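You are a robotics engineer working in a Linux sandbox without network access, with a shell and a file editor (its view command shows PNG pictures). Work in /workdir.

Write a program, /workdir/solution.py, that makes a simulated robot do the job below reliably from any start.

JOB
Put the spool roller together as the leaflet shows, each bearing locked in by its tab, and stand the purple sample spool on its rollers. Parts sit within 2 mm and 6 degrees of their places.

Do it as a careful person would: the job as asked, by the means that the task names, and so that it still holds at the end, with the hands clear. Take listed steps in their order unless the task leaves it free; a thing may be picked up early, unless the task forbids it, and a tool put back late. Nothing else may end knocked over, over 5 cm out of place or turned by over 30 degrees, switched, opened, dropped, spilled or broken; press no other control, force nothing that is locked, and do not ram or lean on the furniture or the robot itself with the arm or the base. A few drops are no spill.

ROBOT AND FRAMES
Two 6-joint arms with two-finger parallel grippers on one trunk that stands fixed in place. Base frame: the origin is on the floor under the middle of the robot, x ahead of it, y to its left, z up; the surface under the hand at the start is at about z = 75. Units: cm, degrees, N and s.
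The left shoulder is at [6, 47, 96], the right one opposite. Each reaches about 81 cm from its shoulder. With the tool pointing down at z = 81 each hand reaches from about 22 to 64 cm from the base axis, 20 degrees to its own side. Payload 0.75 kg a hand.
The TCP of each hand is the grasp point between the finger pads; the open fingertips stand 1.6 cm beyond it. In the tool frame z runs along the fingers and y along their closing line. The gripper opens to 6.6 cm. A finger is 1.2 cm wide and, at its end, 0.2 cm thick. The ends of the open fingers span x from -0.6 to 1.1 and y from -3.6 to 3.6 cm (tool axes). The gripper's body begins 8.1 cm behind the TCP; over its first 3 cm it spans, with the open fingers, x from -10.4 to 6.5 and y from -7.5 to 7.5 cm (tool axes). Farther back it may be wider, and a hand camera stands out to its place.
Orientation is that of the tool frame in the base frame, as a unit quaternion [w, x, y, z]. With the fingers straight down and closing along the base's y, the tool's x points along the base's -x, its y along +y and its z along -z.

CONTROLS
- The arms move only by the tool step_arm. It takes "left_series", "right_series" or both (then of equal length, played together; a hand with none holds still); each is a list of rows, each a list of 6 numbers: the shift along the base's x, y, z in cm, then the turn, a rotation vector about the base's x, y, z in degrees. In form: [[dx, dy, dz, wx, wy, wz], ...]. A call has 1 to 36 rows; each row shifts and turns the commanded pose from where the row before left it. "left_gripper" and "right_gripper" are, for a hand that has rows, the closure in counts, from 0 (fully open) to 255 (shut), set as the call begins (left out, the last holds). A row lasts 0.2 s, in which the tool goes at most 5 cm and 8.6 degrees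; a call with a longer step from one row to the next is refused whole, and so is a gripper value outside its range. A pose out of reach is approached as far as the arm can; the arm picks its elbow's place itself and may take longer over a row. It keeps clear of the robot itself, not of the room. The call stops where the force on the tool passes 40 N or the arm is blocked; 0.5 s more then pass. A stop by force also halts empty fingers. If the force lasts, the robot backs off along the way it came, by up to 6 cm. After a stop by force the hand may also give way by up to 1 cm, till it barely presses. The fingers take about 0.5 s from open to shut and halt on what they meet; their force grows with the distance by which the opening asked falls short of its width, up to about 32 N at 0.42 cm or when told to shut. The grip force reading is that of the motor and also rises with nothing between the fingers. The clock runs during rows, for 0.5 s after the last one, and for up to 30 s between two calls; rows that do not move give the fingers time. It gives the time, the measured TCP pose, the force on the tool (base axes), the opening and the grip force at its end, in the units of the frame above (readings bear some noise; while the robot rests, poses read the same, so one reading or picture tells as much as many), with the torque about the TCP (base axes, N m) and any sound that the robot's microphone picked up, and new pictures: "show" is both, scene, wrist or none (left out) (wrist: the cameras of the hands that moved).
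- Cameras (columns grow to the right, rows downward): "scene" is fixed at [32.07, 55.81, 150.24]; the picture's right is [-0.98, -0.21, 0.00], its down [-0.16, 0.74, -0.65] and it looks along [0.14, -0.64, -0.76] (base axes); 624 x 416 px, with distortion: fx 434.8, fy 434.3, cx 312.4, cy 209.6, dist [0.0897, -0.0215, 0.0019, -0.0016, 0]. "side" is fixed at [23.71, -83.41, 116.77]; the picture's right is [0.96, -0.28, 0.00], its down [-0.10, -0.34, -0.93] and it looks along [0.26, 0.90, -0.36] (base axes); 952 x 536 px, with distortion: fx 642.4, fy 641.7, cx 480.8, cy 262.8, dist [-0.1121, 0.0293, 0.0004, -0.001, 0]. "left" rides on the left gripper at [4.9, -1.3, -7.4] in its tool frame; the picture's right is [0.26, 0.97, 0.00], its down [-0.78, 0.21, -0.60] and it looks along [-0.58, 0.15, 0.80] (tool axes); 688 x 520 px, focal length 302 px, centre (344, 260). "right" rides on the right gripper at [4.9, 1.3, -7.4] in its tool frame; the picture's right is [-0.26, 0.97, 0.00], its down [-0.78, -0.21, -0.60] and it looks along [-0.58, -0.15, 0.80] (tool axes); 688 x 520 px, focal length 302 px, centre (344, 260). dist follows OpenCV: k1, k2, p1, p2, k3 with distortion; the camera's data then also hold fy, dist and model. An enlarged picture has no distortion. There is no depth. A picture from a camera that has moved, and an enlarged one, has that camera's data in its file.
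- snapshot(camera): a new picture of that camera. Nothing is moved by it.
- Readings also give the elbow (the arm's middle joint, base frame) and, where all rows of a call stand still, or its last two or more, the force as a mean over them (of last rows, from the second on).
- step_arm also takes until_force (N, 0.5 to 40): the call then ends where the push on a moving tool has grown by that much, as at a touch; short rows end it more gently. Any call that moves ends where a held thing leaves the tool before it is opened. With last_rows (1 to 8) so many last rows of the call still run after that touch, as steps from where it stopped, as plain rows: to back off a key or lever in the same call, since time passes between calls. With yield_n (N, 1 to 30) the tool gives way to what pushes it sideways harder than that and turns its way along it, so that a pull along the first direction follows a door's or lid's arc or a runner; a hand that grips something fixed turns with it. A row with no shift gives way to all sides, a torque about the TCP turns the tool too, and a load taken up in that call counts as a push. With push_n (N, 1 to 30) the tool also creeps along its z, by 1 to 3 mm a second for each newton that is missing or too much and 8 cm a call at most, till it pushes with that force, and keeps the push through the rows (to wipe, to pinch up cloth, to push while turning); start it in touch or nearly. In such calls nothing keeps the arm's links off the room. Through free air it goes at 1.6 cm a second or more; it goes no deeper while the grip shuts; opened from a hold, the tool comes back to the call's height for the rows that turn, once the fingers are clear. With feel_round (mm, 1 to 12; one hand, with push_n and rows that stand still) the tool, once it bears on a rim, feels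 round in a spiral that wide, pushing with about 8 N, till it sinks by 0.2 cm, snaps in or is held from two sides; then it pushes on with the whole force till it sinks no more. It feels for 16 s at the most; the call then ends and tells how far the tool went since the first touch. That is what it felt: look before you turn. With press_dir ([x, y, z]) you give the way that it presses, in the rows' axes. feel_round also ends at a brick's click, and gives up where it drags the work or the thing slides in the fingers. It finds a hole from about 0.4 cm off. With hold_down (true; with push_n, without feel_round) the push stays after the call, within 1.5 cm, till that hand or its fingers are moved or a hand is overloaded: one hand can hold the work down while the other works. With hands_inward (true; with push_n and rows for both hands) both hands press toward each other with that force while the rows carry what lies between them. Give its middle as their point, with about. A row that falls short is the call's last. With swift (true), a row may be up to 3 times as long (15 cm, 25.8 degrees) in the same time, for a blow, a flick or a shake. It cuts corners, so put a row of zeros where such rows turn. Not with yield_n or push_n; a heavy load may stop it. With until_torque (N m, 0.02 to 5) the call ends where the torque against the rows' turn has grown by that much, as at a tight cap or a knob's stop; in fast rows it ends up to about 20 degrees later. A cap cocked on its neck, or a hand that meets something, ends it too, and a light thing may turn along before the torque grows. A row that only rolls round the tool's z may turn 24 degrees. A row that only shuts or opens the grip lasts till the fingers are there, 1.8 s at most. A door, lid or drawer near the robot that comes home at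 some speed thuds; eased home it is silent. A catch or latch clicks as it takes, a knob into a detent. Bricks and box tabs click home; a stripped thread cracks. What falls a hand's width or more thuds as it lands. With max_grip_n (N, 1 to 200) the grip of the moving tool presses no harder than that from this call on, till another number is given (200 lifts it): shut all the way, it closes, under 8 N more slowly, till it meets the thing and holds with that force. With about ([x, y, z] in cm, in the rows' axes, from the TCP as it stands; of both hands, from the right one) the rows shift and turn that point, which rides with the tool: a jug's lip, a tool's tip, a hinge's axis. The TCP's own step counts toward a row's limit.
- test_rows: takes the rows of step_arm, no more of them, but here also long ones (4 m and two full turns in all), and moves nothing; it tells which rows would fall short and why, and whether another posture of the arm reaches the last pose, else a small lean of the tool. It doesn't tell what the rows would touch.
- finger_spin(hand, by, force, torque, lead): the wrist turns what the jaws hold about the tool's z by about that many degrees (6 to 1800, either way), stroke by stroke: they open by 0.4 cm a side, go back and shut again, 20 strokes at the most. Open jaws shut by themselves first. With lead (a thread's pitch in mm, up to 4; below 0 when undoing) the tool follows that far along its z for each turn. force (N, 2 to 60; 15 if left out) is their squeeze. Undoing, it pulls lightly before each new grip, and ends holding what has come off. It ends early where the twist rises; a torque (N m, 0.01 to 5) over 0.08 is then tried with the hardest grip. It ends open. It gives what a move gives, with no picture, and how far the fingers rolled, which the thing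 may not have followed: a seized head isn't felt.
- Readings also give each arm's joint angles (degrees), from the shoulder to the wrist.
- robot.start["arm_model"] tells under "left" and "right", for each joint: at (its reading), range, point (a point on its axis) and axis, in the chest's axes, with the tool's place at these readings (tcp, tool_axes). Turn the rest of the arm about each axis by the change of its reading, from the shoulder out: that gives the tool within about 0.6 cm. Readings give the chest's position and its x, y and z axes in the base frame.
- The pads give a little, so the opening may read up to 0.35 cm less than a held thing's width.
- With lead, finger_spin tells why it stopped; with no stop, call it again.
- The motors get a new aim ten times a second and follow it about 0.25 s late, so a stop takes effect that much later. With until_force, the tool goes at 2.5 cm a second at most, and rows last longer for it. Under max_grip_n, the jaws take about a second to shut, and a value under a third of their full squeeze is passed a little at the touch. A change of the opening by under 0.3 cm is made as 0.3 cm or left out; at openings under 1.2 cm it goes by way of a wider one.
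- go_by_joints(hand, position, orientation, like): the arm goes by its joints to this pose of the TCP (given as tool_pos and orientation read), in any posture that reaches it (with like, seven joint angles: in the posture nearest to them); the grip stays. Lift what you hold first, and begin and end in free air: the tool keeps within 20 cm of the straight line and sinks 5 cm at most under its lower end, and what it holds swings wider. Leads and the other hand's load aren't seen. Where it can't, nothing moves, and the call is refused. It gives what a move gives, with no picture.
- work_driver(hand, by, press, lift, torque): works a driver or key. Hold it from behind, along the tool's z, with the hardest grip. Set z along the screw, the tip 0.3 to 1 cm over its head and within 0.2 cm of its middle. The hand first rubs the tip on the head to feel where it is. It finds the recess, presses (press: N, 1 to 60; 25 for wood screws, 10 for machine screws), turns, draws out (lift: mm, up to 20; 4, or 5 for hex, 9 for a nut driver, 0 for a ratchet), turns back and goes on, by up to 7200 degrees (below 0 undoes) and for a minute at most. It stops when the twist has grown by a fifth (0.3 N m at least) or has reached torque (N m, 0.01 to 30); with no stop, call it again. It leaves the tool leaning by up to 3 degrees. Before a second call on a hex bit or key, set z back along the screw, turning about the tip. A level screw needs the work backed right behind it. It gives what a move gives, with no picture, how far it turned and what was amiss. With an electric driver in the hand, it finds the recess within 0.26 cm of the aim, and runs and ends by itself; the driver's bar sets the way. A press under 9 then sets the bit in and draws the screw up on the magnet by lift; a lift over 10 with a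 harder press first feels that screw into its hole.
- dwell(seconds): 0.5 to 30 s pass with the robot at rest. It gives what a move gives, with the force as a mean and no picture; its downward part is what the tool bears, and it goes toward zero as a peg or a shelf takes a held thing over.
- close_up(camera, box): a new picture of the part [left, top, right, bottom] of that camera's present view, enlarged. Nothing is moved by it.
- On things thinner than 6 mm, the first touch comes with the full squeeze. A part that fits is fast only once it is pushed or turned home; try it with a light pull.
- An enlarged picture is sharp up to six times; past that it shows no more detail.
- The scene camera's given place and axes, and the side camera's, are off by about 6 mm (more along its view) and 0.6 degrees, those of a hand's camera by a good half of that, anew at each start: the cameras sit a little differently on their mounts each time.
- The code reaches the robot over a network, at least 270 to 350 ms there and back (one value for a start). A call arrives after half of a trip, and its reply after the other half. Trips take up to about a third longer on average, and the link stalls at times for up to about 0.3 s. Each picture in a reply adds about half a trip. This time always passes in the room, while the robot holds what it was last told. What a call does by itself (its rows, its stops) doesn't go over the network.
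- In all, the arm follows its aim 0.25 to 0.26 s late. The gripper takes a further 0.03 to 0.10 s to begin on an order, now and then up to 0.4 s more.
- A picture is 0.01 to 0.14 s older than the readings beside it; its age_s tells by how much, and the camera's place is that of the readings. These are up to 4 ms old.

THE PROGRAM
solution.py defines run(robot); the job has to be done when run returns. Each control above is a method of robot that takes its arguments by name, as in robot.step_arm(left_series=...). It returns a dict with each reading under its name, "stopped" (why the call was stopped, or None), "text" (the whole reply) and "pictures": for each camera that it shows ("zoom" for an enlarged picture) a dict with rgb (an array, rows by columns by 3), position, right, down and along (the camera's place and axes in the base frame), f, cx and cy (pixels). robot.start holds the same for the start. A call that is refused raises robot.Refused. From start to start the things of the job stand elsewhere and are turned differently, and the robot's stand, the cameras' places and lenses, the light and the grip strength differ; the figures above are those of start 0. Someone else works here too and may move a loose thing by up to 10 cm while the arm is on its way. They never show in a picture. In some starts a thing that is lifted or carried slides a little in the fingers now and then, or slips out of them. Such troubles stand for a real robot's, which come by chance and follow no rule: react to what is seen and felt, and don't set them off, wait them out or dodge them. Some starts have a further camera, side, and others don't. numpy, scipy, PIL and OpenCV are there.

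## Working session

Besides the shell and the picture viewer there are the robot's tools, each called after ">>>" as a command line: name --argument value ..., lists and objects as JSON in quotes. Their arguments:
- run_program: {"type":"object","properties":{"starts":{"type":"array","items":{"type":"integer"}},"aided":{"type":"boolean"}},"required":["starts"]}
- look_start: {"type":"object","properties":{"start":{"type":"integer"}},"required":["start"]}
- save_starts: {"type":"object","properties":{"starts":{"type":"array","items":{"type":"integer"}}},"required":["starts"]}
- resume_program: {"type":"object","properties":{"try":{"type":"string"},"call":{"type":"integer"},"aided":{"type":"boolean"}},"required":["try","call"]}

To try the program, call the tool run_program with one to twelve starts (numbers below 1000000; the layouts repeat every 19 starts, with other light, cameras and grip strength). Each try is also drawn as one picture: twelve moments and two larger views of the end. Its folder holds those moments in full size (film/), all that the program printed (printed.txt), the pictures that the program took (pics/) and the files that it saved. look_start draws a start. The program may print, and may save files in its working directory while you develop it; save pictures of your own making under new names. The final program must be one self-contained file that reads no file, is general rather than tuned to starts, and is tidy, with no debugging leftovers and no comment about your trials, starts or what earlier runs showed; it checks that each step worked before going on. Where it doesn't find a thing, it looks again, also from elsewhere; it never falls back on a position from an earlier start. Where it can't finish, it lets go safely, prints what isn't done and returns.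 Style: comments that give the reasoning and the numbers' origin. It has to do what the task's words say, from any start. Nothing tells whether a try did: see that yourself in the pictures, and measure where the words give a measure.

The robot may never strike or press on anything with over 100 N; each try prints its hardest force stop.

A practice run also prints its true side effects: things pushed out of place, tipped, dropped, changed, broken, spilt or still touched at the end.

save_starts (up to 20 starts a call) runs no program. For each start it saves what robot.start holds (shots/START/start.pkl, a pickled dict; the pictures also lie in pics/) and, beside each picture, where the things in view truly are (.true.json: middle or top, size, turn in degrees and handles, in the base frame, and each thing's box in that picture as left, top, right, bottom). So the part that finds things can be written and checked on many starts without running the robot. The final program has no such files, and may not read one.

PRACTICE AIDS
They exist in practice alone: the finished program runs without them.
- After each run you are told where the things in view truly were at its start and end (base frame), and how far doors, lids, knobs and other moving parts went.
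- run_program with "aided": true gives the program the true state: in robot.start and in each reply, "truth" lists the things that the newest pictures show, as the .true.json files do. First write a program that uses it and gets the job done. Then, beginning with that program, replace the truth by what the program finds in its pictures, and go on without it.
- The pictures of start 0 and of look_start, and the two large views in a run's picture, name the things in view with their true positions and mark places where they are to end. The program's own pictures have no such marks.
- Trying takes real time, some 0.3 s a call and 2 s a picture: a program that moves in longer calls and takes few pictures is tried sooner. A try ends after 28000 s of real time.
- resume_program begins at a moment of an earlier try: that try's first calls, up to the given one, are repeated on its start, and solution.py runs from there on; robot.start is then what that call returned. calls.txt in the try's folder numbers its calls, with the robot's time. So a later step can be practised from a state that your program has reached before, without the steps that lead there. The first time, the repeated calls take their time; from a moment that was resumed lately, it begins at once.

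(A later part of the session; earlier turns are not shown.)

```bash
cd /workdir/dev; cat src/40_vision.py src/50_kinds.py src/60_calib.py
```

```text
LOOSE = spread([0.5, 0.5, 0.4, 6, 6, 6])
RESTING = spread([0.5, 0.5, 0.1, 0.1, 0.1, 6])
ORANGE, GREEN, BLUE, PURPLE = (4, 32), (100, 155), (205, 247), (247, 305)


def camera_pose(raw):
    return pose(rotvec(np.array([raw['right'], raw['down'], raw['along']], float).T), raw['position'])


class View:
    """What a hand camera sees from a pose; f and centre are those of the picture, in pixels."""

    def __init__(self, camera, f=FOCAL, centre=VIEW / 2):
        self.camera, self.f, self.centre = camera, f, centre

    def project(self, points):
        p = carry(inv(self.camera), points)
        return p[..., :2] / np.maximum(p[..., 2:], 0.1) * self.f + self.centre

    def rays(self, pixels):
        flat = (np.asarray(pixels) - self.centre) / self.f
        return np.concatenate([flat, np.ones(flat.shape[:-1] + (1,))], -1) @ self.camera[:3, :3].T

    def on_level(self, pixels, z):
        rays = self.rays(pixels)
        return self.camera[:3, 3] + rays * (z - self.camera[2, 3]) / np.minimum(rays[..., 2:], -1e-3)

    def scale(self, point):
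        """Pixels a centimetre at that place."""
        return self.f / max(1.0, (point - self.camera[:3, 3]) @ self.camera[:3, 2])

    def hidden(self, points, others):
        hidden = np.zeros(len(points), bool)
        for shape, T in others:
            back = inv(T)
            hidden |= shape.hides(carry(back, self.camera[:3, 3]), carry(back, points))
        return hidden

    def outline(self, shape, T, others=(), most=2000):
        """The edge points in view, their pixels and the edges' normals in the picture."""
        points, tangents, outward = (a[::1 + len(a) // most] for a in shape.edges(carry(inv(T), self.camera[:3, 3])))
        outside, ahead, points = (carry(T, p) for p in (points + 0.03 * outward, points + 1e-3 * tangents, points))
        pixels = self.project(points)
        along = self.project(ahead) - pixels
        # An edge that points at the camera has no direction to speak of.
        seen = np.linalg.norm(along, axis=1) > 0.25e-3 * self.scale(carry(T, shape.centre))
        seen &= (pixels > 3).all(1) & (pixels < VIEW - 4).all(1)
        seen[seen] = ~self.hidden(outside[seen], [(shape, T), *others])
        return points[seen], pixels[seen], unit(along[seen])[:, ::-1] * [-1, 1]

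    def in_view(self, shape, T, others):
        """The share of the shape's outline that is in the picture and not hidden by others."""
        points, _, outward = shape.edges(carry(inv(T), self.camera[:3, 3]))
        points = carry(T, (points + 0.03 * outward)[::3])
        points = points[~self.hidden(points, [(shape, T)])]
        pixels = self.project(points)
        share = np.mean((pixels > 3).all(1) & (pixels < VIEW - 4).all(1) & ~self.hidden(points, others))
        # Seen edge on, a bearing is a mirror between two lines; its face shows well from 25 degrees on.
        return share * min(1.0, self.facing(shape, T) / 0.42)

    def facing(self, shape, T):
        """The sine of the angle under which the shape's face is seen; 1 if it shows well from all sides."""
        return 1.0 if shape.face is None else abs(T[:3, :3] @ shape.face @ unit(T[:3, 3] - self.camera[:3, 3]))


class Picture(View):
    """A hand camera's picture, with the camera's true pose and the fingers in front of it."""

    def __init__(self, raw, camera, fingers):
        super().__init__(camera, raw['f'], np.array([raw['cx'], raw['cy']]))
        self.rgb, self.fingers = raw['rgb'], fingers
        # The root evens out the contrast of edges on dark and on bright things.
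        self.image = np.sqrt(self.rgb.astype(np.float32) + 4)

    def steps(self, pixels, normals, reach, kind):
        """Places and strengths of the colour steps along each normal, within reach pixels."""
        offsets = np.arange(-reach, reach + 1.0)
        lines = pixels[:, None] + offsets[:, None] * normals[:, None] - 0.5
        along = (normals[:, ::-1] * [1, -1])[:, None]
        profile = sum(cv2.remap(self.image, (lines + k * along).astype(np.float32), None, cv2.INTER_LINEAR,
                                borderMode=cv2.BORDER_REPLICATE) for k in (-1.7, 0, 1.7)) / 3
        slope = np.linalg.norm(gaussian_filter1d(profile, 1.0, axis=1, order=1, mode='nearest'), axis=2)
        left, middle, right = slope[:, :-2], slope[:, 1:-1], slope[:, 2:]
        exact = 0.5 * (left - right) / np.minimum(left - 2 * middle + right, -1e-6)
        peak = (middle > left) & (middle >= right) & (middle > 0.07)
        strengths = np.minimum(middle, 0.8) * peak
        if kind and kind.colour in (GREEN, BLUE):
            # Where a small part's colour ends, it is the part's edge and not one behind it.
            inside = cv2.remap(self.colour(kind), lines.astype(np.float32), None, cv2.INTER_LINEAR)
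            inside = np.pad(inside, ((0, 0), (2, 2)), 'edge')
            strengths *= 1 + 1.5 * np.abs(inside[:, 6:] - inside[:, :-6])
        return offsets[1:-1] + np.clip(exact, -0.5, 0.5), strengths

    def fit(self, shape, T, cov, others=(), reach=10.0, kind=None):
        """Lay the shape's edges on the picture's, with T and cov as what is known beforehand.

        Gives the pose, what the picture tells of it (an information matrix) and the share of
        the edge points that lie on an edge.
        """
        known, prior = T, np.linalg.inv(cov)
        info, share = np.zeros((6, 6)), 0.0
        for width in np.geomspace(reach, 1.2, 2 + round(2.5 * math.log(reach))):
            points, pixels, normals = self.outline(shape, T, others)
            if len(points) < 12:
                return T, np.zeros((6, 6)), 0.0
            p = carry(inv(self.camera), points)
            pull = np.c_[normals, -(normals * p[:, :2]).sum(1) / p[:, 2]] * self.f / p[:, 2:]
            pull = pull @ self.camera[:3, :3].T
            J = np.c_[pull, np.cross(points - T[:3, 3], pull) * RAD]
            places, strengths = self.steps(pixels, normals, int(2.5 * width) + 3, kind)
            off, step, rows = apart(T, known), np.zeros(6), np.arange(len(J))
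            for _ in range(5):
                weights = strengths * np.exp(-0.5 * ((places - (J @ step)[:, None]) / width) ** 2)
                best = weights.argmax(1)
                weight, place = weights[rows, best] / width ** 2, places[rows, best]
                info = J.T @ (J * weight[:, None])
                step = np.linalg.solve(info + prior, J.T @ (weight * place) - prior @ off)
            T = nudge(T, step)
            share = np.mean((np.abs(place - J @ step) < 1.5) & (strengths[rows, best] > 0.1))
        return T, info, share

    @functools.lru_cache(8)
    def maps(self, kind, shrink):
        """How well the picture shows an edge in each of eight directions, and the kind's colour."""
        small = cv2.resize(self.image, None, fx=shrink, fy=shrink, interpolation=cv2.INTER_AREA)
        dx, dy = (cv2.Sobel(small, cv2.CV_32F, a, 1 - a) / 8 for a in (1, 0))
        maps = []
        for turn in np.arange(8) * np.pi / 8:
            across = np.linalg.norm(dx * math.cos(turn) + dy * math.sin(turn), axis=2)
            along = np.linalg.norm(dx * math.sin(turn) - dy * math.cos(turn), axis=2)
            edge = np.clip((across - 1.2 * along) / 0.35, 0, 1)
            maps.append(cv2.blur(cv2.dilate(edge, np.ones((3, 3))), (3, 3)) - 0.5 * cv2.blur(edge, (15, 15)))
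        maps.append(cv2.resize(self.colour(kind), small.shape[1::-1], interpolation=cv2.INTER_AREA))
        return np.array(maps, np.float32)

    @functools.lru_cache(8)
    def colour(self, kind):
        """Where the picture has the colour of this kind of part, from 0 to 1."""
        smooth = cv2.blur(self.rgb, (3, 3))
        hue, saturation, value = cv2.split(cv2.cvtColor(smooth, cv2.COLOR_RGB2HSV_FULL).astype(np.float32))
        if kind.colour == 'black':
            return np.float32(value < 0.55 * np.percentile(value, 85))
        if kind.colour == 'white':
            # The bench and the trays are yellowish, whatever the camera's colour cast.
            blue, bright = (smooth[..., 2] + 12.0) / (smooth[..., 1] + 12.0), value > 0.5 * np.percentile(value, 85)
            return np.float32(np.clip((blue - np.median(blue[bright])) / 0.05, 0, 1) * bright * (saturation < 90))
        if kind.colour == 'red':
            # A seal is so dark in the shade that only a lead of red over equal green and blue is left.
            red, green, blue = cv2.split(smooth.astype(np.float32))
            return np.clip((red - green - 1.5 * np.abs(green - blue) - 1) / (0.35 * red + 4), 0, 1)
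        low, high = kind.colour
        hued = ((hue * 360 / 256 - low) % 360 < high - low) & (value > 20)
        if kind.colour == ORANGE:
            # The floor of the room is orange too, but paler; a frame is that pale only in bright glare.
            return np.float32(hued * np.clip((saturation - 150 + 0.7 * np.maximum(value - 175, 0)) / 40, 0, 1))
        # Glare pales a face, so a bright one needs less saturation.
        return np.float32(hued & (saturation > 110 - 0.25 * value))

    def spots(self, kind, T, others=()):
        """The pixels at which a part at T must show its colour; a face seen under 12 degrees shows none."""
        points = carry(T, kind.spots if self.facing(kind.shape, T) > 0.2 else kind.spots[:0])
        pixels = self.project(points[~self.hidden(points, [*others] + [(kind.shape, T)] * kind.painted)])
        return pixels[((pixels > 0) & (pixels < VIEW - 1)).all(1)]

    def coloured(self, kind, T, others=(), unseen=0.0):
        x, y = self.spots(kind, T, others).astype(int).T
        return self.colour(kind)[y, x].mean() if len(x) > 2 else unseen

    def spill(self, kind, T, others):
        """How much of a band 1.5 mm outside the part's silhouette has its colour too."""
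        _, pixels, normals = self.outline(kind.shape, T, others, 300)
        width = max(3.0, 0.15 * self.scale(carry(T, kind.shape.centre)))
        band = np.vstack([pixels + width * normals, pixels - width * normals])
        band = band[((band > 0) & (band < VIEW - 1)).all(1)]
        alike = [(kind.shape, T), *self.fingers] + [body for body in others if body[0] is kind.shape]
        x, y = band[~self.hidden(self.camera[:3, 3] + 99 * self.rays(band), alike)].astype(int).T
        return self.colour(kind)[y, x].sum() / (len(x) + 1)

    def merit(self, kind, fit, others):
        """How good a fit is: edges alone can't tell a face of a part from the whole of it."""
        T, _, share = fit
        return share + 0.3 * self.coloured(kind, T, others) - 0.5 * self.spill(kind, T, others)

    def search(self, kind, poses, reach, others=()):
        """These poses with scores, each shifted by up to reach cm to where edges and colour agree."""
        shape = kind.shape
        scale = self.scale(carry(poses[0], shape.centre))
        shrink = min(1.0, 1.25 ** round(math.log(kind.detail / scale, 1.25)))
        maps = self.maps(kind, shrink)
        r = math.ceil(reach * scale * shrink)
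        limit = np.array(maps.shape[:0:-1]) - 1
        windows = np.lib.stride_tricks.sliding_window_view(np.pad(maps, ((0, 0), (r, r), (r, r))),
                                                           (2 * r + 1, 2 * r + 1), axis=(1, 2))
        found = []
        for T in poses:
            _, pixels, normals = self.outline(shape, T, others, 250)
            spots = self.spots(kind, T, others)
            if len(pixels) < 25:
                continue
            ways = np.round(np.arctan2(normals[:, 1], normals[:, 0]) / (np.pi / 8)).astype(int) % 8
            (x, y), (u, v) = (np.clip(p * shrink, 0, limit).astype(int).T for p in (pixels, spots))
            score = windows[ways, y, x].sum(0) / (len(x) + 8) + 0.5 * windows[8, v, u].sum(0) / (len(u) + 1)
            shift = (np.array(np.unravel_index(score.argmax(), score.shape)[::-1]) - r) / shrink
            middle = carry(T, shape.centre)
            found.append((score.max(), shifted(T, self.on_level(self.project(middle) + shift, middle[2]) - middle)))
        return sorted(found, key=lambda f: -f[0])

    def candidates(self, kind):
        """The pixels at which such a part is likely: where its colour gathers."""
        height = TRAY_FLOOR + kind.height / 2
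        scale = self.scale(self.on_level(self.centre, height))
        amount = cv2.GaussianBlur(self.colour(kind), (0, 0), min(25.0, 0.25 * kind.shape.radius * scale))
        pixels = []
        for _ in range(120):
            y, x = np.unravel_index(amount.argmax(), amount.shape)
            if amount[y, x] < kind.least_colour:
                break
            pixels.append(np.array([x, y]))
            size = kind.shape.radius * self.scale(self.on_level(pixels[-1], height))
            cv2.circle(amount, (int(x), int(y)), max(3, int(0.9 * size)), 0, -1)
        return pixels

    def best_fit(self, kind, starts, covs, others):
        """The best fit from several poses, under each of covs: the firmest first, and that has the benefit of the doubt.

        The size of a thing tells its distance only to about 1 %.
        """
        shape, fits = kind.shape, []
        for T, (rank, cov) in itertools.product(starts, enumerate(covs)):
            fit = self.fit(shape, T, cov, others, np.clip(0.3 * self.scale(carry(T, shape.centre)), 4, 14), kind)
            fits.append((self.merit(kind, fit, others) - 0.05 * rank, fit))
        T, info, share = max(fits, key=lambda f: f[0])[1]
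        sight = np.r_[carry(T, shape.centre) - self.camera[:3, 3], 0, 0, 0]
        return T, blurred(info, spread([0.01] * 3 + [0.1] * 3) + np.outer(sight, sight) * 0.01 ** 2), share

    def match(self, kind, poses, reach, others, tries=4):
        """Search round these poses and fit the best few."""
        found = [T for _, T in self.search(kind, poses, reach, self.fingers)[:tries]]
        return self.best_fit(kind, found + poses[:1], (RESTING, LOOSE), others)

    def shows(self, kind, T, share, others, view):
        """Whether a fit is to be believed: by its edges, its colour and how much of the part is in view."""
        coloured, spill = self.coloured(kind, T, others), self.spill(kind, T, others)
        # Steel mirrors what is round it and so lacks some edges; a clean red ring makes up for that.
        ring = kind.colour == 'red' and coloured > 0.9 and spill < 0.05
        return (share >= SURE - 0.08 * ring and self.in_view(kind.shape, T, others) >= view
                and coloured >= (0.25 if kind.painted else 0.45) and (kind.colour not in (GREEN, BLUE) or spill < 0.2))


class Kind:
    """A kind of part: its shape, its colour and the ways in which it can rest on a floor."""

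    def __init__(self, name, shape, rests, colour, detail, spots=None, least_colour=0.3):
        self.name, self.shape, self.colour, self.detail = name, shape, colour, detail
        self.least_colour, self.height = least_colour, shape.high[2] - shape.low[2]
        # The colour shows at spots on the surface or, if the part is all of that colour, throughout.
        grid = np.random.default_rng(0).uniform(shape.low, shape.high, (1000, 3))
        self.inside = grid[shape.distance(grid) < -0.05][:60]
        self.painted = spots is not None
        self.spots = spots if self.painted else self.inside
        self.rests = []
        for turn, period in rests:
            points = carry(pose(turn), shape.skin)
            self.rests.append((pose(turn, -np.r_[(rot(turn) @ shape.centre)[:2], points[:, 2].min()]), period))

    def settled(self, T, floor):
        """The pose nearest to T in which the part rests on that floor."""
        up = T[:3, :3] @ min((rest[2, :3] for rest, _ in self.rests), key=lambda up: angle(up, T[2, :3]))
        T = about(carry(T, self.shape.centre), unit(np.cross(up, UP)) * angle(up, UP)) @ T
        return shifted(T, UP * (floor - carry(T, self.shape.points)[:, 2].min()))

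    def overlaps(self, T, bodies):
        """Whether the part at T would share much of its room with one of the bodies."""
        return any(np.mean(shape.distance(carry(inv(U) @ T, self.inside)) < 0) > 0.3 for shape, U in bodies)

    def poses(self, place, step=12, rests=None):
        return [pose((0, 0, yaw), place) @ rest for rest, period in self.rests[:rests] for yaw in np.arange(0, period, step)]


FRAME = Kind('frame', frame_shape(), [((0, 0, 0), 360), ((90, 0, 0), 360), ((-90, 0, 0), 360)], ORANGE, 7)
ROLLER = Kind('roller', roller_shape(), [((0, 0, 0), 180)], 'white', 9)
BEARING = Kind('bearing', bearing_shape(), [((0, 0, 0), 180), ((90, 0, 0), 1)], 'red', 18,
               np.vstack([lift('y', polygon(0, 0.76, 16), y) for y in (-0.36, 0.36)]), 0.04)
TAB = Kind('tab', tab_shape(), [((79.3, 0, 0), 360), ((0, 0, 0), 180), ((180, 0, 0), 180)], BLUE, 12)
GUIDE = Kind('guide', guide_shape(), [((0, 0, 0), 180), ((0, 90, 0), 360), ((84, 0, 0), 360)], GREEN, 12)
SPOOL = Kind('spool', spool_shape(), [((0, 0, 0), 180), ((90, 0, 0), 1)], PURPLE, 5,
             np.vstack([lift('y', polygon(0, 5.75, 24), y) for y in (-1.4, 0, 1.4)]))
BASE = Kind('base', base_shape(), [((0, 0, 0), 360)], 'black', 6)
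FRAME_HOLDER = holder_shape(5.25, 0.6, 0.3, 0.8)
TRAY, TRAY_Y = tray_shape(), 13.02
SURE = 0.7
PARTS = {FRAME: 2, SPOOL: 1, BASE: 1, TAB: 4, GUIDE: 1, ROLLER: 2, BEARING: 4}
# What is fixed on a tray: (shape, x, y), from the holder of its frame, with y toward the tray's middle.
ON_BOTH = [(FRAME_HOLDER, 0, 0), (TRAY, 0, TRAY_Y), (rails_shape(0.85, 1.25, 3.5, 0.25), 6.2, 9.02),
           *[(holder_shape(0.8, 0.37, 0.3, 0.35), x, 6.02) for x in (0, -5)],
           *[(holder_shape(1.53, 0.18, 0.3, 0.8), x, 10.82) for x in (0, -5.5)]]
FIXTURES = [[(shape, pose(at=(x * side, y, 0))) for shape, x, y in ON_BOTH + [own]]
            for side, own in ((1, (holder_shape(0.57, 0.68, 0.28, 0.67), 0, 21.02)),
                              (-1, (rails_shape(2.35, 2.85, 3.0, 0.5), 0, 21.82)))]


def grasp_pose(point, closing, ahead, depth):
    """The tool's pose with the middle of its pads on point and its tips depth beyond that."""
    R = np.array([np.cross(closing, ahead), closing, ahead]).T
    return pose(R, point - R @ (PAD_X, 0, 1.6 - depth))


Grasp = collections.namedtuple('Grasp', 'pose width gap cost')


def fan(point, closing, width, depth, leans, cost=0.0, slacks=(0.9, 0.5), ahead=-UP, flipped=0.0):
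    """Grasps on one pair of faces that lean about the closing line, the camera on either side."""
    return [Grasp(grasp_pose(np.array(point), m * closing, rot(closing * lean) @ ahead, depth), width, width + slack,
                  cost + 1.5 * i + flipped * (m < 0))
            for lean in leans for m in (1, -1) for i, slack in enumerate(slacks)]


GRASPS = {
    BASE: fan((0, 0, 1.0), Y, 6.06, 0.3, (0, -15, 15), 0, [0.54]) + fan((0, 0, 1.15), Y, 6.06, 0.25, (-30, 30, -42, 42), 0, [0.54]),
    FRAME: fan((0, 0, 4.4), Y, 1.13, 0.55, [0], 0, [1.2]) + fan((0, 0, 4.75), Y, 1.13, 0.45, (-12, 12), 0.5, [1.2])
    + [g for x in (-1.45, 1.45) for g in fan((x, 0.31, 4.5), Y, 1.76, 0.6, (-35, -20, 20, 35), 1.5, [1.2])]
    + [g for x in (-4.3, 4.3) for g in fan((x, 0, 4.7), X, 1.78, 0.35, (-45, 45), 6, [0.4])],
    ROLLER: fan((0, 0, 0), X, 1.8, 0.45, (0, 12, 24, 36)),
    BEARING: fan((0, 0.5, 0), X, 2.2, 0.35, (-25, -32), flipped=5) + fan((0, 0.4, 0), X, 2.2, 0.25, (-45, -55), 2)
    + fan((0, 0, 0.5), Y, 0.7, 0.3, [0], 1) + fan((0, 0.15, 0), X, 2.2, 0.3, (-90, -75), 3),
    TAB: fan((0, 0, 3.1), X, 2.2, 0.35, (0, 15)) + fan((0, 0, 3.25), X, 2.2, 0.25, (30, 40, 50, 60))
    + fan((0, 0, 3.35), X, 2.2, 0.25, (75, 90, 105, 120)) + fan((0, 0, 3.0), Y, 1.2, 0.4, (0, 15, 30), 0.3)
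    + [g for lean in (-35, -20, 0, 20, 35) for g in fan((0.3 * np.sign(lean), 0.17 + 0.5 * abs(math.sin(lean * RAD)), 3.0), UP, 1.2, 0, [lean], 2, [1.0], -Y)],
    GUIDE: fan((0, 0, 3.75), X, 1.0, 0.6, (0, 15, 30, 45)) + fan((0, 0, 3.6), Y, 2.0, 0.35, (0, 15, 30, 45), 1),
    SPOOL: fan((0, 0, 5.4), Y, 5.0, 0.9, (0, 15, 30, 42), 0, [1.6]),
}
FLIPS = [np.eye(4), pose((0, 0, 180))]
SPINS = [pose((0, spin, 0)) @ flip for spin in range(-180, 180, 12) for flip in FLIPS]
TURNS = {BASE: FLIPS[:1], FRAME: FLIPS[:1], ROLLER: SPINS, BEARING: SPINS, TAB: FLIPS, GUIDE: FLIPS, SPOOL: FLIPS}


class Thing:
    """A part at pose T. Once it is built in, seat is its pose on the base."""

    def __init__(self, kind, T):
        self.kind, self.shape, self.T, self.seat = kind, kind.shape, T, None
        self.tried = []

    @property
    def centre(self):
        return carry(self.T, self.shape.centre)


def joined(kind, members):
    """Several (shape, pose) as a kind of their own, to be sought by the colour of kind."""
    group = copy.copy(kind)
    group.shape = Group(members)
    group.spots = np.vstack([np.zeros((0, 3))] + [carry(T, kind.spots) for shape, T in members if shape is kind.shape])
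    return group


ERROR_SIGMAS = np.array([1.5, 1, 1, 2.5, 2.5, 2, 0.6, 0.6, 1.0, 0.4, 0.4, 0.4, 0.25, 0.25, 0.3, 0.4, 0.4, 0.4])


def swing(axes, points, place):
    """The nudges, as columns, that a degree about each of these axes gives to a thing at place."""
    return np.vstack([np.cross(axes, place - points).T * RAD, np.transpose(axes)])


class Calibration:
    """Finds both arms' errors from many views of things that stand still (least squares)."""

    def __init__(self, arms):
        self.arms = arms
        self.marks, self.views = [], []

    def add_mark(self, T):
        """A thing whose height and tilt are known, as it rests on a floor."""
        self.marks.append([T, T])
        return len(self.marks) - 1

    def add_view(self, arm, mark, camera, T, info, slack):
        """Note a fit; mark None stands for the arm's own fingers, which belong at its tool."""
        back = np.kron(np.eye(2), camera[:3, :3])
        self.views.append((arm, arm.q.copy(), mark, inv(camera) @ T, back.T @ blurred(info, slack) @ back))

    def solve(self):
        """Gives each view's misfit, in deviations."""
        sigmas = np.r_[ERROR_SIGMAS, ERROR_SIGMAS, [9, 9, 0.03, 0.4, 0.4, 20] * len(self.marks)]
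        for _ in range(4):
            off = np.concatenate([arm.errors for arm in self.arms] + [apart(*mark) for mark in self.marks])
            A, b, misfits = np.diag(sigmas ** -2.0), -off / sigmas ** 2, []
            for arm, q, mark, seen, info in self.views:
                tool, axes, points = arm.links(q + arm.errors[:6])
                tool = arm.foot @ tool
                camera = tool @ arm.mount
                T, J = camera @ seen, np.zeros((6, len(sigmas)))
                mine = J[:, 18 * self.arms.index(arm):]
                mine[:3, 12:15] = tool[:3, :3]
                mine[:, 15:18] = swing(tool[:3, :3].T, camera[:3, 3], T[:3, 3])
                if mark is not None:
                    mine[:, :6] = swing(axes, points, T[:3, 3])
                    mine[:3, 6:9] = np.eye(3)
                    mine[:, 9:12] = swing(np.eye(3), arm.shoulder, T[:3, 3])
                    J[:, 36 + 6 * mark:42 + 6 * mark] = -np.eye(6)
                miss = apart(T, tool if mark is None else self.marks[mark][0])
                turn = np.kron(np.eye(2), camera[:3, :3])
                weight = turn @ info @ turn.T
                misfits.append(math.sqrt(max(0, miss @ weight @ miss) / 6))
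                weight = weight / (1 + (misfits[-1] / 2) ** 2)
                A += J.T @ weight @ J
                b -= J.T @ weight @ miss
            step = np.linalg.solve(A, b)
            for i, arm in enumerate(self.arms):
                arm.set_errors(arm.errors + step[18 * i:18 * i + 18])
            for mark, move in zip(self.marks, step[36:].reshape(-1, 6)):
                mark[0] = nudge(mark[0], move)
        return np.array(misfits)
```

```bash
cd /workdir/dev; cat src/70_cell.py src/80_plan.py
```

```text
class Failed(Exception):
    """A step did not work."""


class Bench:
    """Both arms and what is known of the things on the bench: moving, looking and finding."""

    def __init__(self, robot):
        self.robot = robot
        self.arms = self.left, self.right = Arm(robot, 'left'), Arm(robot, 'right')
        self.things, self.trays, self.walls = [], [], [(STAND, np.eye(4))]

    def all(self, kind):
        return [thing for thing in self.things if thing.kind is kind]

    def other(self, arm):
        return self.right if arm is self.left else self.left

    def bodies(self, *without):
        skip = [*without] + [arm.held for arm in self.arms]
        fixtures = [(shape, tray @ T) for tray, members in zip(self.trays, FIXTURES) for shape, T in members]
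        return [(t.shape, t.T) for t in self.things if t not in skip] + fixtures + self.walls

    def floor(self, point, kind):
        """The height of what lies under such a part at a point: the base, a tray, or else the bench."""
        if kind is not BASE and any(np.abs(carry(inv(base.T), point)[:2]).max() < 6.5 for base in self.all(BASE)):
            return TABLE + BASE_TOP
        inside = [np.abs(carry(inv(tray), point)[:2] - (0, TRAY_Y)) < (10, 16.5) for tray in self.trays]
        return TRAY_FLOOR if not self.trays or np.all(inside, axis=1).any() else TABLE

    def front(self):
        """The trays' near edge; the bench ends 2 cm before it."""
        return min([tray[0, 3] for tray in self.trays] or [23]) - 10.2

    def travel(self, arm, goal, alone=True):
        """Go up, across by the joints and down to goal, no higher than clearance needs; an empty hand opens."""
        other = self.other(arm)
        if alone and norm(other.tool[:2, 3] - goal[:2, 3]) < 45:
            self.park(other)
        start, others = arm.tool, self.bodies() + other.body(other.tool, other.gap)
        gap, ways = arm.gap if arm.held else OPEN, []
        for height in min(start[2, 3], goal[2, 3]) + np.array([0, 2, 4, 7, 10, 14, 19, 25]):
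            high_start, high_goal = (shifted(T, UP * max(0, height - T[2, 3])) for T in (start, goal))
            a, b = arm.joints_for(high_start), arm.joints_for(high_goal)
            n = math.ceil(max(np.abs(b - a).max() / 8, norm(high_goal[:3, 3] - high_start[:3, 3]) / 2, 1))
            path = arm.line(high_start) if high_start[2, 3] > start[2, 3] else []
            path += [a + (b - a) * (i + 1) / n for i in range(n)]
            path += arm.line(goal, high_goal) if high_goal[2, 3] > goal[2, 3] else []
            short = 0.0
            for T in map(arm.tool_at, path):
                # The arm trails its aim by a good centimetre at speed; near the ends it is slow.
                wanted = min(1.5, 0.3 * norm(T[:3, 3] - start[:3, 3]), 0.3 * norm(T[:3, 3] - goal[:3, 3]))
                short += wanted - clearance(arm.body(T, gap), others, wanted) if wanted > 0.1 else 0
            ways.append((short, path))
            if short < 0.01:
                break
        arm.follow(min(ways, key=lambda way: way[0])[1], 3.0 if arm.held else 4.0, rest=3, gap=None if arm.held else OPEN)

    def park(self, arm):
        goal = pose(DOWN, (27, 36 * arm.side, 103))
        if norm(arm.tool[:3, 3] - goal[:3, 3]) > 3:
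            self.travel(arm, goal, alone=False)

    def view(self, arm, target, way, distance):
        """Bring the camera to about that way from target, which then shows just past the fingertips.

        Gives False if the arm can't.
        """
        eye = arm.mount[:3, 3]
        line = unit(np.array([PAD_X, 0, 6.0]) - eye)
        poses = []
        for yaw, pitch, roll in itertools.product(range(-180, 180, 20), range(-30, 51, 10), (-25, 0, 25)):
            R = rot((0, 0, yaw)) @ rot((0, -pitch, 0)) @ rot((roll, 0, 0)) @ DOWN
            T = pose(R, target - R @ (eye + line * distance))
            off = angle(-R @ line, way)
            if off < 35 and T[2, 3] > TABLE + 10:
                poses.append((off + 0.1 * abs(roll) + 0.04 * np.abs(arm.joints_for(T) - arm.q).max(), T))
        others = self.bodies()
        for _, T in sorted(poses, key=lambda p: p[0]):
            if arm.room(T) > 2 and clearance(arm.body(T, OPEN), others, 3) >= 3:
                self.travel(arm, T)
                return True
        return False

    def blockers(self, arm, picture, *without):
        """What may hide a thing from this arm's camera."""
        other = self.other(arm)
        return picture.fingers + self.bodies(*without) + other.body(other.tool, other.gap)

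    def rested(self, kind, picture, fit, others):
        """A pose seen, made exact by the floor that the part rests on, unless it leans on something."""
        T, info, share = fit
        middle = carry(T, kind.shape.centre)
        resting = kind.settled(T, self.floor(middle, kind))
        fused, misfit = fuse(resting, spread([2, 2, 0.07, 1, 1, 20]), T, info)
        if misfit < 4:
            return fused
        low = carry(resting, kind.shape.centre)
        resting = shifted(resting, picture.on_level(picture.project(middle), low[2]) - low)
        fitted, _, fitting = picture.fit(kind.shape, resting, spread([0.3, 0.3, 0.003, 0.1, 0.1, 5]), others, 6, kind)
        as_good = fitting > share - 0.08 and picture.shows(kind, fitted, fitting, others, 0.35) and not kind.overlaps(fitted, others)
        return fitted if as_good or middle[2] < low[2] - 0.5 else T

    def look(self, arm, thing, reach, picture=None):
        """Find a loose thing again within reach of where it was, from where the arm is."""
        kind = thing.kind
        picture = picture or arm.picture(thing.centre, kind.shape.radius + 0.3 + reach)
        others = self.blockers(arm, picture, thing)
        guesses = [about(thing.centre, (0, 0, yaw)) @ T for yaw in (0, -10, 10)
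                   for T in (thing.T, kind.settled(thing.T, self.floor(thing.centre, kind)))]
        T, _, share = fit = picture.match(kind, guesses, reach, others)
        if not picture.shows(kind, T, share, others, 0.35):
            return False
        thing.T = self.rested(kind, picture, fit, others)
        return True

    def look_round(self, arm, thing):
        """Find a thing again, and its tray and neighbours, which the fingers have to pass."""
        picture = arm.picture(thing.centre, thing.shape.radius + 4)
        for i, members in enumerate(FIXTURES):
            if norm(carry(self.trays[i], (0, TRAY_Y, 0)) - thing.centre) < 15:
                holders = joined(TAB, [member for member in members if member[0] is not TRAY])
                others = picture.fingers + [(t.shape, t.T) for t in self.things]
                T, info, share = picture.match(holders, self.trays[i:i + 1], 0.8, others, 1)
                if share > 0.6:
                    self.trays[i] = level(fuse(self.trays[i], spread([0.4, 0.4, 0.05, 0.3, 0.3, 1]), T, info)[0], TRAY_FLOOR)
        for near in self.things:
            if near is not thing and near.seat is None and norm(near.centre - thing.centre) < thing.shape.radius + near.shape.radius + 2:
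                self.look(arm, near, 0.8, picture)
        return self.look(arm, thing, 1.2)

    def vantage(self, arm, T, shape, U, enough, *without):
        """T, or a pose beside it, from which the camera sees enough of a shape at U past fingers and load."""
        other, gap, seen = self.other(arm), arm.gap if arm.held else OPEN, []
        others = self.bodies() + other.body(other.tool, other.gap)
        for by in [(0, 0, 0)] + [(*p, r / 3) for r in (3, 6, 9) for p in polygon(0, r, 8)]:
            V = shifted(T, by)
            if not seen or (arm.room(V) > 0 and clearance(arm.body(V, gap), others, 0.7) >= 0.7):
                hiding = arm.fingers(V, gap) + arm.load(V) + self.bodies(*without)
                seen.append((View(V @ arm.mount).in_view(shape, U, hiding), V))
                if seen[-1][0] > enough:
                    break
        return max(seen, key=lambda s: s[0])[1]

    def recognise(self, arm, kind, poses, reach):
        """Take an enlarged picture of a likely place, and note the part if it is there."""
        picture = arm.picture(carry(poses[0], kind.shape.centre), kind.shape.radius + reach)
        others = self.blockers(arm, picture)
        T, _, share = fit = picture.match(kind, poses, reach, others)
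        if kind is BASE and share > 0.6:
            # Only the square hole tells the base's two ends apart.
            T, _, share = fit = picture.best_fit(kind, [T @ pose((0, 0, a)) for a in (0, 90, 180, 270)], [LOOSE], others)
        if not picture.shows(kind, T, share, others, 0.55 if kind is BEARING else 0.65):
            return None
        # The floor of the room can pass for a seal or a frame, but its colour does not end at the outline.
        spill = picture.spill(kind, T, others)
        if (kind is BEARING and spill > 0.28) or (kind is FRAME and spill > 0.2 and share < 0.85):
            return None
        T = self.rested(kind, picture, fit, others) if self.trays else T
        # A part that lines up with a known one of its kind is that one, seen again.
        beyond = 2 * carry(T, kind.inside) - picture.camera[:3, 3]
        if (picture.hidden(beyond, [(t.shape, t.T) for t in self.all(kind)]).mean() > 0.35
                or kind.overlaps(T, [(t.shape, t.T) for t in self.things])):
            return None
        self.things.append(Thing(kind, T))
        return self.things[-1]

    def scan(self, arm, target, kinds, radius=13):
        """Look for the missing parts of these kinds in a picture round target."""
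        picture = arm.picture(target, radius)
        hands = self.blockers(arm, picture, *self.things)
        # The trays are found by the frames, which stand upright in their holders till they are taken.
        rests = None if self.trays else 1
        for kind in self.missing(kinds):
            for pixel in picture.candidates(kind):
                floor = self.floor(picture.on_level(pixel, TABLE + BASE_TOP + kind.height / 2), kind)
                middle = picture.on_level(pixel, floor + kind.height / 2)
                # The floor of the room, in front of the bench, is reddish too.
                if (not self.missing([kind]) or middle[0] < self.front() - 2 or norm((middle - target)[:2]) > radius
                        or picture.hidden(middle[None], [(t.shape, t.T) for t in self.things] + hands)[0]):
                    continue
                others = self.blockers(arm, picture)
                T, _, share = picture.match(kind, kind.poses((*middle[:2], floor), 12, rests), 0.6 * kind.shape.radius + 0.4, others)
                if (share > 0.55 and picture.in_view(kind.shape, T, others) > 0.3
                        and picture.coloured(kind, T, others) > (0.1 if kind.painted else 0.45)):
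                    poses = kind.poses((*carry(T, kind.shape.centre)[:2], floor), 12, rests)
                    self.recognise(arm, kind, [T] + poses, 0.3 * kind.shape.radius + 0.5)

    def missing(self, kinds=PARTS):
        return [kind for kind in kinds if len(self.all(kind)) < PARTS[kind]]

    def hunt(self, kinds, targets, radius=13, distance=30, rounds=4):
        """Look at these places, from a new side in each round, till no part of these kinds is missing."""
        for turn, target in itertools.product(range(rounds), targets):
            if not self.missing(kinds):
                break
            for arm in sorted(self.arms, key=lambda arm: (bool(arm.held), norm(target - arm.shoulder))):
                if self.view(arm, target, arm.sight(target, (-45, 135, 10, 80)[turn], 25), distance):
                    self.scan(arm, target, kinds, radius)
                    break
        return not self.missing(kinds)

    def find_again(self, thing):
        """Hunt for a thing that is not where it was: there first, then in wider and wider rings."""
        self.things.remove(thing)
        middle, known = np.r_[thing.centre[:2], TABLE + 1], list(self.things)
        for radius, count in ((0, 1), (9, 4), (20, 8)):
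            targets = [np.maximum(middle + np.r_[p, 0], (self.front() + 4, -99, 0)) for p in polygon(0, radius, count)]
            if self.hunt([thing.kind], targets, rounds=2):
                found = min((t for t in self.things if t not in known), key=lambda t: norm(t.centre - middle))
                thing.T = found.T
                self.things[self.things.index(found)] = thing
                return
        raise Failed(f'a {thing.kind.name} is not to be found')

    def calibrate(self):
        """Find the two frames, and from many views of them what each arm's readings are off by."""
        targets = [np.array([x, y, TABLE + 3.0]) for x, y in ((42, 14), (42, -18), (50, 0), (34, 0), (42, 28), (42, -32))]
        if not self.hunt([FRAME], targets, radius=22, distance=40):
            raise Failed('the two side frames are not to be found')
        frames = sorted(self.all(FRAME), key=lambda frame: -frame.centre[1])
        calibration, marks = Calibration(self.arms), {}
        # Eight views with the hand turned and tilted in all ways fix an arm's errors; a view of
        # the other arm's frame then puts both arms into the same world.
        own = ((0, 30, 24), (50, 20, 19), (100, 40, 26), (75, 5, 22), (30, 50, 24), (-20, 10, 30), (-70, 25, 22), (-120, 10, 20))
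        for arm, frame, views in ((self.left, frames[0], own), (self.right, frames[1], own),
                                  (self.right, frames[0], ((0, 35, 36), (-30, 40, 40))),
                                  (self.left, frames[1], ((0, 35, 36), (-30, 40, 40)))):
            good = 0
            for turn, tilt, distance in views * 2:
                if good == len(views):
                    break
                if not self.view(arm, frame.centre, arm.sight(frame.centre, -turn, tilt), distance):
                    continue
                reach = 3.5 if good < 2 else 1.2
                picture = arm.picture(frame.centre, 5.3 + reach)
                others = picture.fingers + [(FRAME_HOLDER, frame.T)] * (good >= 2)
                turned = [about(frame.centre, (0, 0, yaw)) @ frame.T for yaw in (-10, -5, 0, 5, 10)]
                T, _, share = picture.match(FRAME, turned, reach, picture.fingers, 3)
                T, info, share = picture.fit(FRAME.shape, T, spread([1, 1, 1, 4, 4, 4]),
                                             picture.fingers + [(FRAME_HOLDER, T)], 5)
                if share < SURE:
                    before = frame.centre
                    self.find_again(frame)
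                    if norm(frame.centre - before) > (4 if good < 2 else 1):
                        marks.pop(frame, None)
                    continue
                if frame not in marks:
                    marks[frame] = calibration.add_mark(FRAME.settled(T, TRAY_FLOOR))
                calibration.add_view(arm, marks[frame], picture.camera, T, info, spread([0.015] * 3 + [0.08] * 3))
                calibration.solve()
                for thing, mark in marks.items():
                    thing.T = calibration.marks[mark][0]
                good += 1
                if views is own and good in (6, 8):
                    self.view_fingers(arm, calibration, 3.0 if good == 6 else OPEN)
            if good < len(views) // 2:
                raise Failed(f'the {arm.name} camera has too few good views of a frame')
        self.trays = [level(frame.T, TRAY_FLOOR) for frame in frames]
        self.walls.append((CLUTTER, pose(at=(max(tray[0, 3] for tray in self.trays), 0, 0))))

    def view_fingers(self, arm, calibration, gap):
        """The fingertips in the picture tell where the camera sits on the hand."""
        if gap < OPEN:
            arm.grip(gap)
        picture = arm.picture(carry(arm.tool, (0.3, 0, 0.6)), max(2.4, 0.375 * gap + 1))
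        T, info, share = picture.fit(fingertips_shape(arm.gap), arm.tool, spread([0.15] * 3 + [0.4] * 3), reach=12)
        if share > 0.8:
            calibration.add_view(arm, None, picture.camera, T, info, spread([0.01, 0.01, 0.03, 0.4, 0.4, 0.4]))
            calibration.solve()

    def survey(self):
        """Find all parts that are missing: on the trays, and the base between them."""
        between = (self.trays[0][:3, 3] + self.trays[1][:3, 3]) / 2
        for tray in self.trays[::-1]:
            self.hunt(PARTS, [carry(tray, (0, y, 1)) for y in (21, 9)], rounds=1)
        self.hunt([BASE], [between + (x, y, 1) for x, y in ((6, 0), (14, 0), (6, 7), (6, -7))], 18, 34)
        targets = [carry(tray, (0, y, 1)) for tray in self.trays[::-1] for y in (10, 22)]
        if not self.hunt(PARTS, targets):
            self.hunt(PARTS, [t + (x, 0, 0) for t in [between] + targets for x in (-9, 9)], rounds=2)
        if self.missing():
            raise Failed('not to be found: ' + ', '.join(kind.name for kind in self.missing()))


HOVER = 7.0
BARRED = 100.0


def strain(arm, T):
    """How awkward a tool pose is: by its lean, the camera's slant and the room that the joints have left."""
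    lean = angle(T[:3, 2], -UP)
    room = min(arm.room(T), arm.room(shifted(T, 4 * UP)), 4 * (62 - lean)) if lean < 67 else -99
    if room < 0:
        return BARRED * (1 - room / 8)
    slant = angle(T[:3, :3] @ ((PAD_X, 0, 2) - arm.mount[:3, 3]), -UP)
    return (lean / 30) ** 2 + max(0, slant - 50) / 15 + 0.3 * max(0, 10 - room) - 0.02 * arm.side * T[1, 3] + 1


def crowding(arm, T, gap, others):
    """A cost for how near the hand comes to other things at T, and where it hovers behind that."""
    cost, back = 0.0, back_off(T, HOVER)
    for bodies, least, wanted in ((arm.fingers(T, gap), 0.04, 0.35), (arm.bulk(T), 0.3, 1.3),
                                  (arm.fingers(back, OPEN) + arm.bulk(back), 0.3, 1.0)):
        room = clearance(bodies, others, wanted)
        if room < least:
            return BARRED * (1 + (least - room) / (least + 0.12))
        cost += 3 * ((wanted - room) / (wanted - least)) ** 2
    return cost


def best_stance(arm, kind, poses, grasp, others, limit=BARRED):
    """The cheapest way under limit to have a grasp on a part at one of the poses: (cost, index, turn)."""
    found = [(strain(arm, T @ turn @ grasp.pose), i, turn) for i, T in enumerate(poses) for turn in TURNS[kind]
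             if T[2, :3] @ turn[:3, :3] @ grasp.pose[:3, 2] < -0.45]
    best = (limit, None, None)
    for cost, i, turn in sorted(found, key=lambda f: f[0]):
        if cost >= best[0]:
            break
        cost += crowding(arm, poses[i] @ turn @ grasp.pose, grasp.gap, others)
        if cost < best[0]:
            best = (cost, i, turn)
    return best


Plan = collections.namedtuple('Plan', 'cost arm thing grasp')


def takes(bench, things, arms=None):
    """All ways to take one of the things, the cheapest first."""
    found = []
    for thing, arm in itertools.product(things, arms or bench.arms):
        others = bench.bodies(thing)
        for grasp in GRASPS[thing.kind]:
            cost, _, turn = best_stance(arm, thing.kind, [thing.T], grasp, others)
            if turn is not None:
                T = thing.T @ turn @ grasp.pose
                # What has been tried on this thing before, and so did not serve, comes last.
                cost += 3 * sum(norm(apart(T, tried)[3:]) < 10 for tried in thing.tried)
                cost += grasp.cost + 0.003 * np.abs(arm.joints_for(T) - arm.q).max()
                found.append(Plan(cost, arm, thing, grasp._replace(pose=turn @ grasp.pose)))
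    return sorted(found, key=lambda take: take.cost)


def best_plan(bench, options, goals):
    """The cheapest of these ways to take a thing with which it can be put at one of the goals, or None."""
    best, limit = None, BARRED
    for take in options:
        if take.cost >= limit:
            break
        cost, i, _ = best_stance(take.arm, take.thing.kind, goals, take.grasp, bench.bodies(take.thing), limit - take.cost)
        if i is not None:
            limit = take.cost + cost
            best = take._replace(cost=limit)
    return best


def free_spots(bench, thing):
    """Poses in which the thing could lie clear of all else: on the trays, or on the bench between them."""
    middle = (bench.trays[0][:3, 3] + bench.trays[1][:3, 3]) / 2
    places = [carry(tray, (x, y, 0)) for y in (3.1, 15) for x in (0, -3, 3, -6, 6) for tray in bench.trays[::-1]]
    places += [np.r_[middle[:2] + (x, y), TABLE] for x in (-2, -5, 2, 6, 10) for y in (-8.8, 8.8, 0, -3, 3)]
    others, front = bench.bodies(thing), bench.front()
    # A tab would topple off its blade or its head.
    rests = 1 if thing.kind is TAB else None
    return [T for place in places for T in thing.kind.poses(place, 30, rests) if carry(T, thing.shape.skin)[:, 0].min() > front
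            and clearance([(thing.shape, shifted(T, 0.45 * UP))], others, 0.4) >= 0.4]


def relay_plan(bench, things, goals):
    """Where no grasp suits both ends: a way to put a thing down so that one does, as (plan, spot)."""
    found = []
    for thing in things:
        options, now = takes(bench, [thing])[:12], thing.T
        for spot in free_spots(bench, thing) if options else []:
            first = best_plan(bench, options, [spot])
            thing.T = spot
            second = first and best_plan(bench, takes(bench, [thing]), goals)
            thing.T = now
            if second:
                found.append((first._replace(cost=first.cost + second.cost), spot))
            if len(found) >= 5:
                break
        if found:
            return min(found, key=lambda f: f[0].cost)
    return None, None


class Place:
    """Where a part belongs, in the base's axes; its anchors are the places of the parts that hold it."""

    def __init__(self, kind, T, anchors):
        self.kind, self.T, self.anchors, self.thing = kind, T, anchors, None

    @property
    def out(self):
        """How far out from the middle of its frame a bearing sits."""
        return CRADLE_Y + (inv(self.T) @ self.thing.seat)[1, 3]

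    @property
    def home(self):
        return self.kind is not BEARING or self.out < BEARING_Y + 0.06


CRADLE_Y, BEARING_Y, RAILS_Y, TAB_Y, TAB_Z = 1.45, 0.2, 1.19, 0.75, 2.8


def leaflet(base):
    """The places of all parts, in the leaflet's order and in the groups that are built together."""
    frames = [Place(FRAME, flip @ pose(at=(0, SLOT_Y, SLOT_FLOOR)), [base]) for flip in FLIPS]
    rollers = [Place(ROLLER, pose(at=(x, 0, SLOT_FLOOR + SEAT_Z)), frames) for x in (-SEAT_X, SEAT_X)]
    bearings = [[Place(BEARING, frame.T @ pose(at=(m * x, CRADLE_Y, SEAT_Z)), [frame]) for frame, m in zip(frames, (1, -1))]
                for x in (-SEAT_X, SEAT_X)]
    tabs = [Place(TAB, frame.T @ pose(at=(x, TAB_Y, TAB_Z)), [frame]) for frame in frames for x in (-SEAT_X, SEAT_X)]
    guide = Place(GUIDE, pose(at=(HOLE_X, 0, SLOT_FLOOR)), [base])
    spool = Place(SPOOL, pose(at=(0, 0, SLOT_FLOOR + SEAT_Z + math.sqrt((6.47 + 0.9) ** 2 - SEAT_X ** 2))), frames + rollers)
    return [frames, rollers, *bearings, tabs, [guide], [spool]]
```

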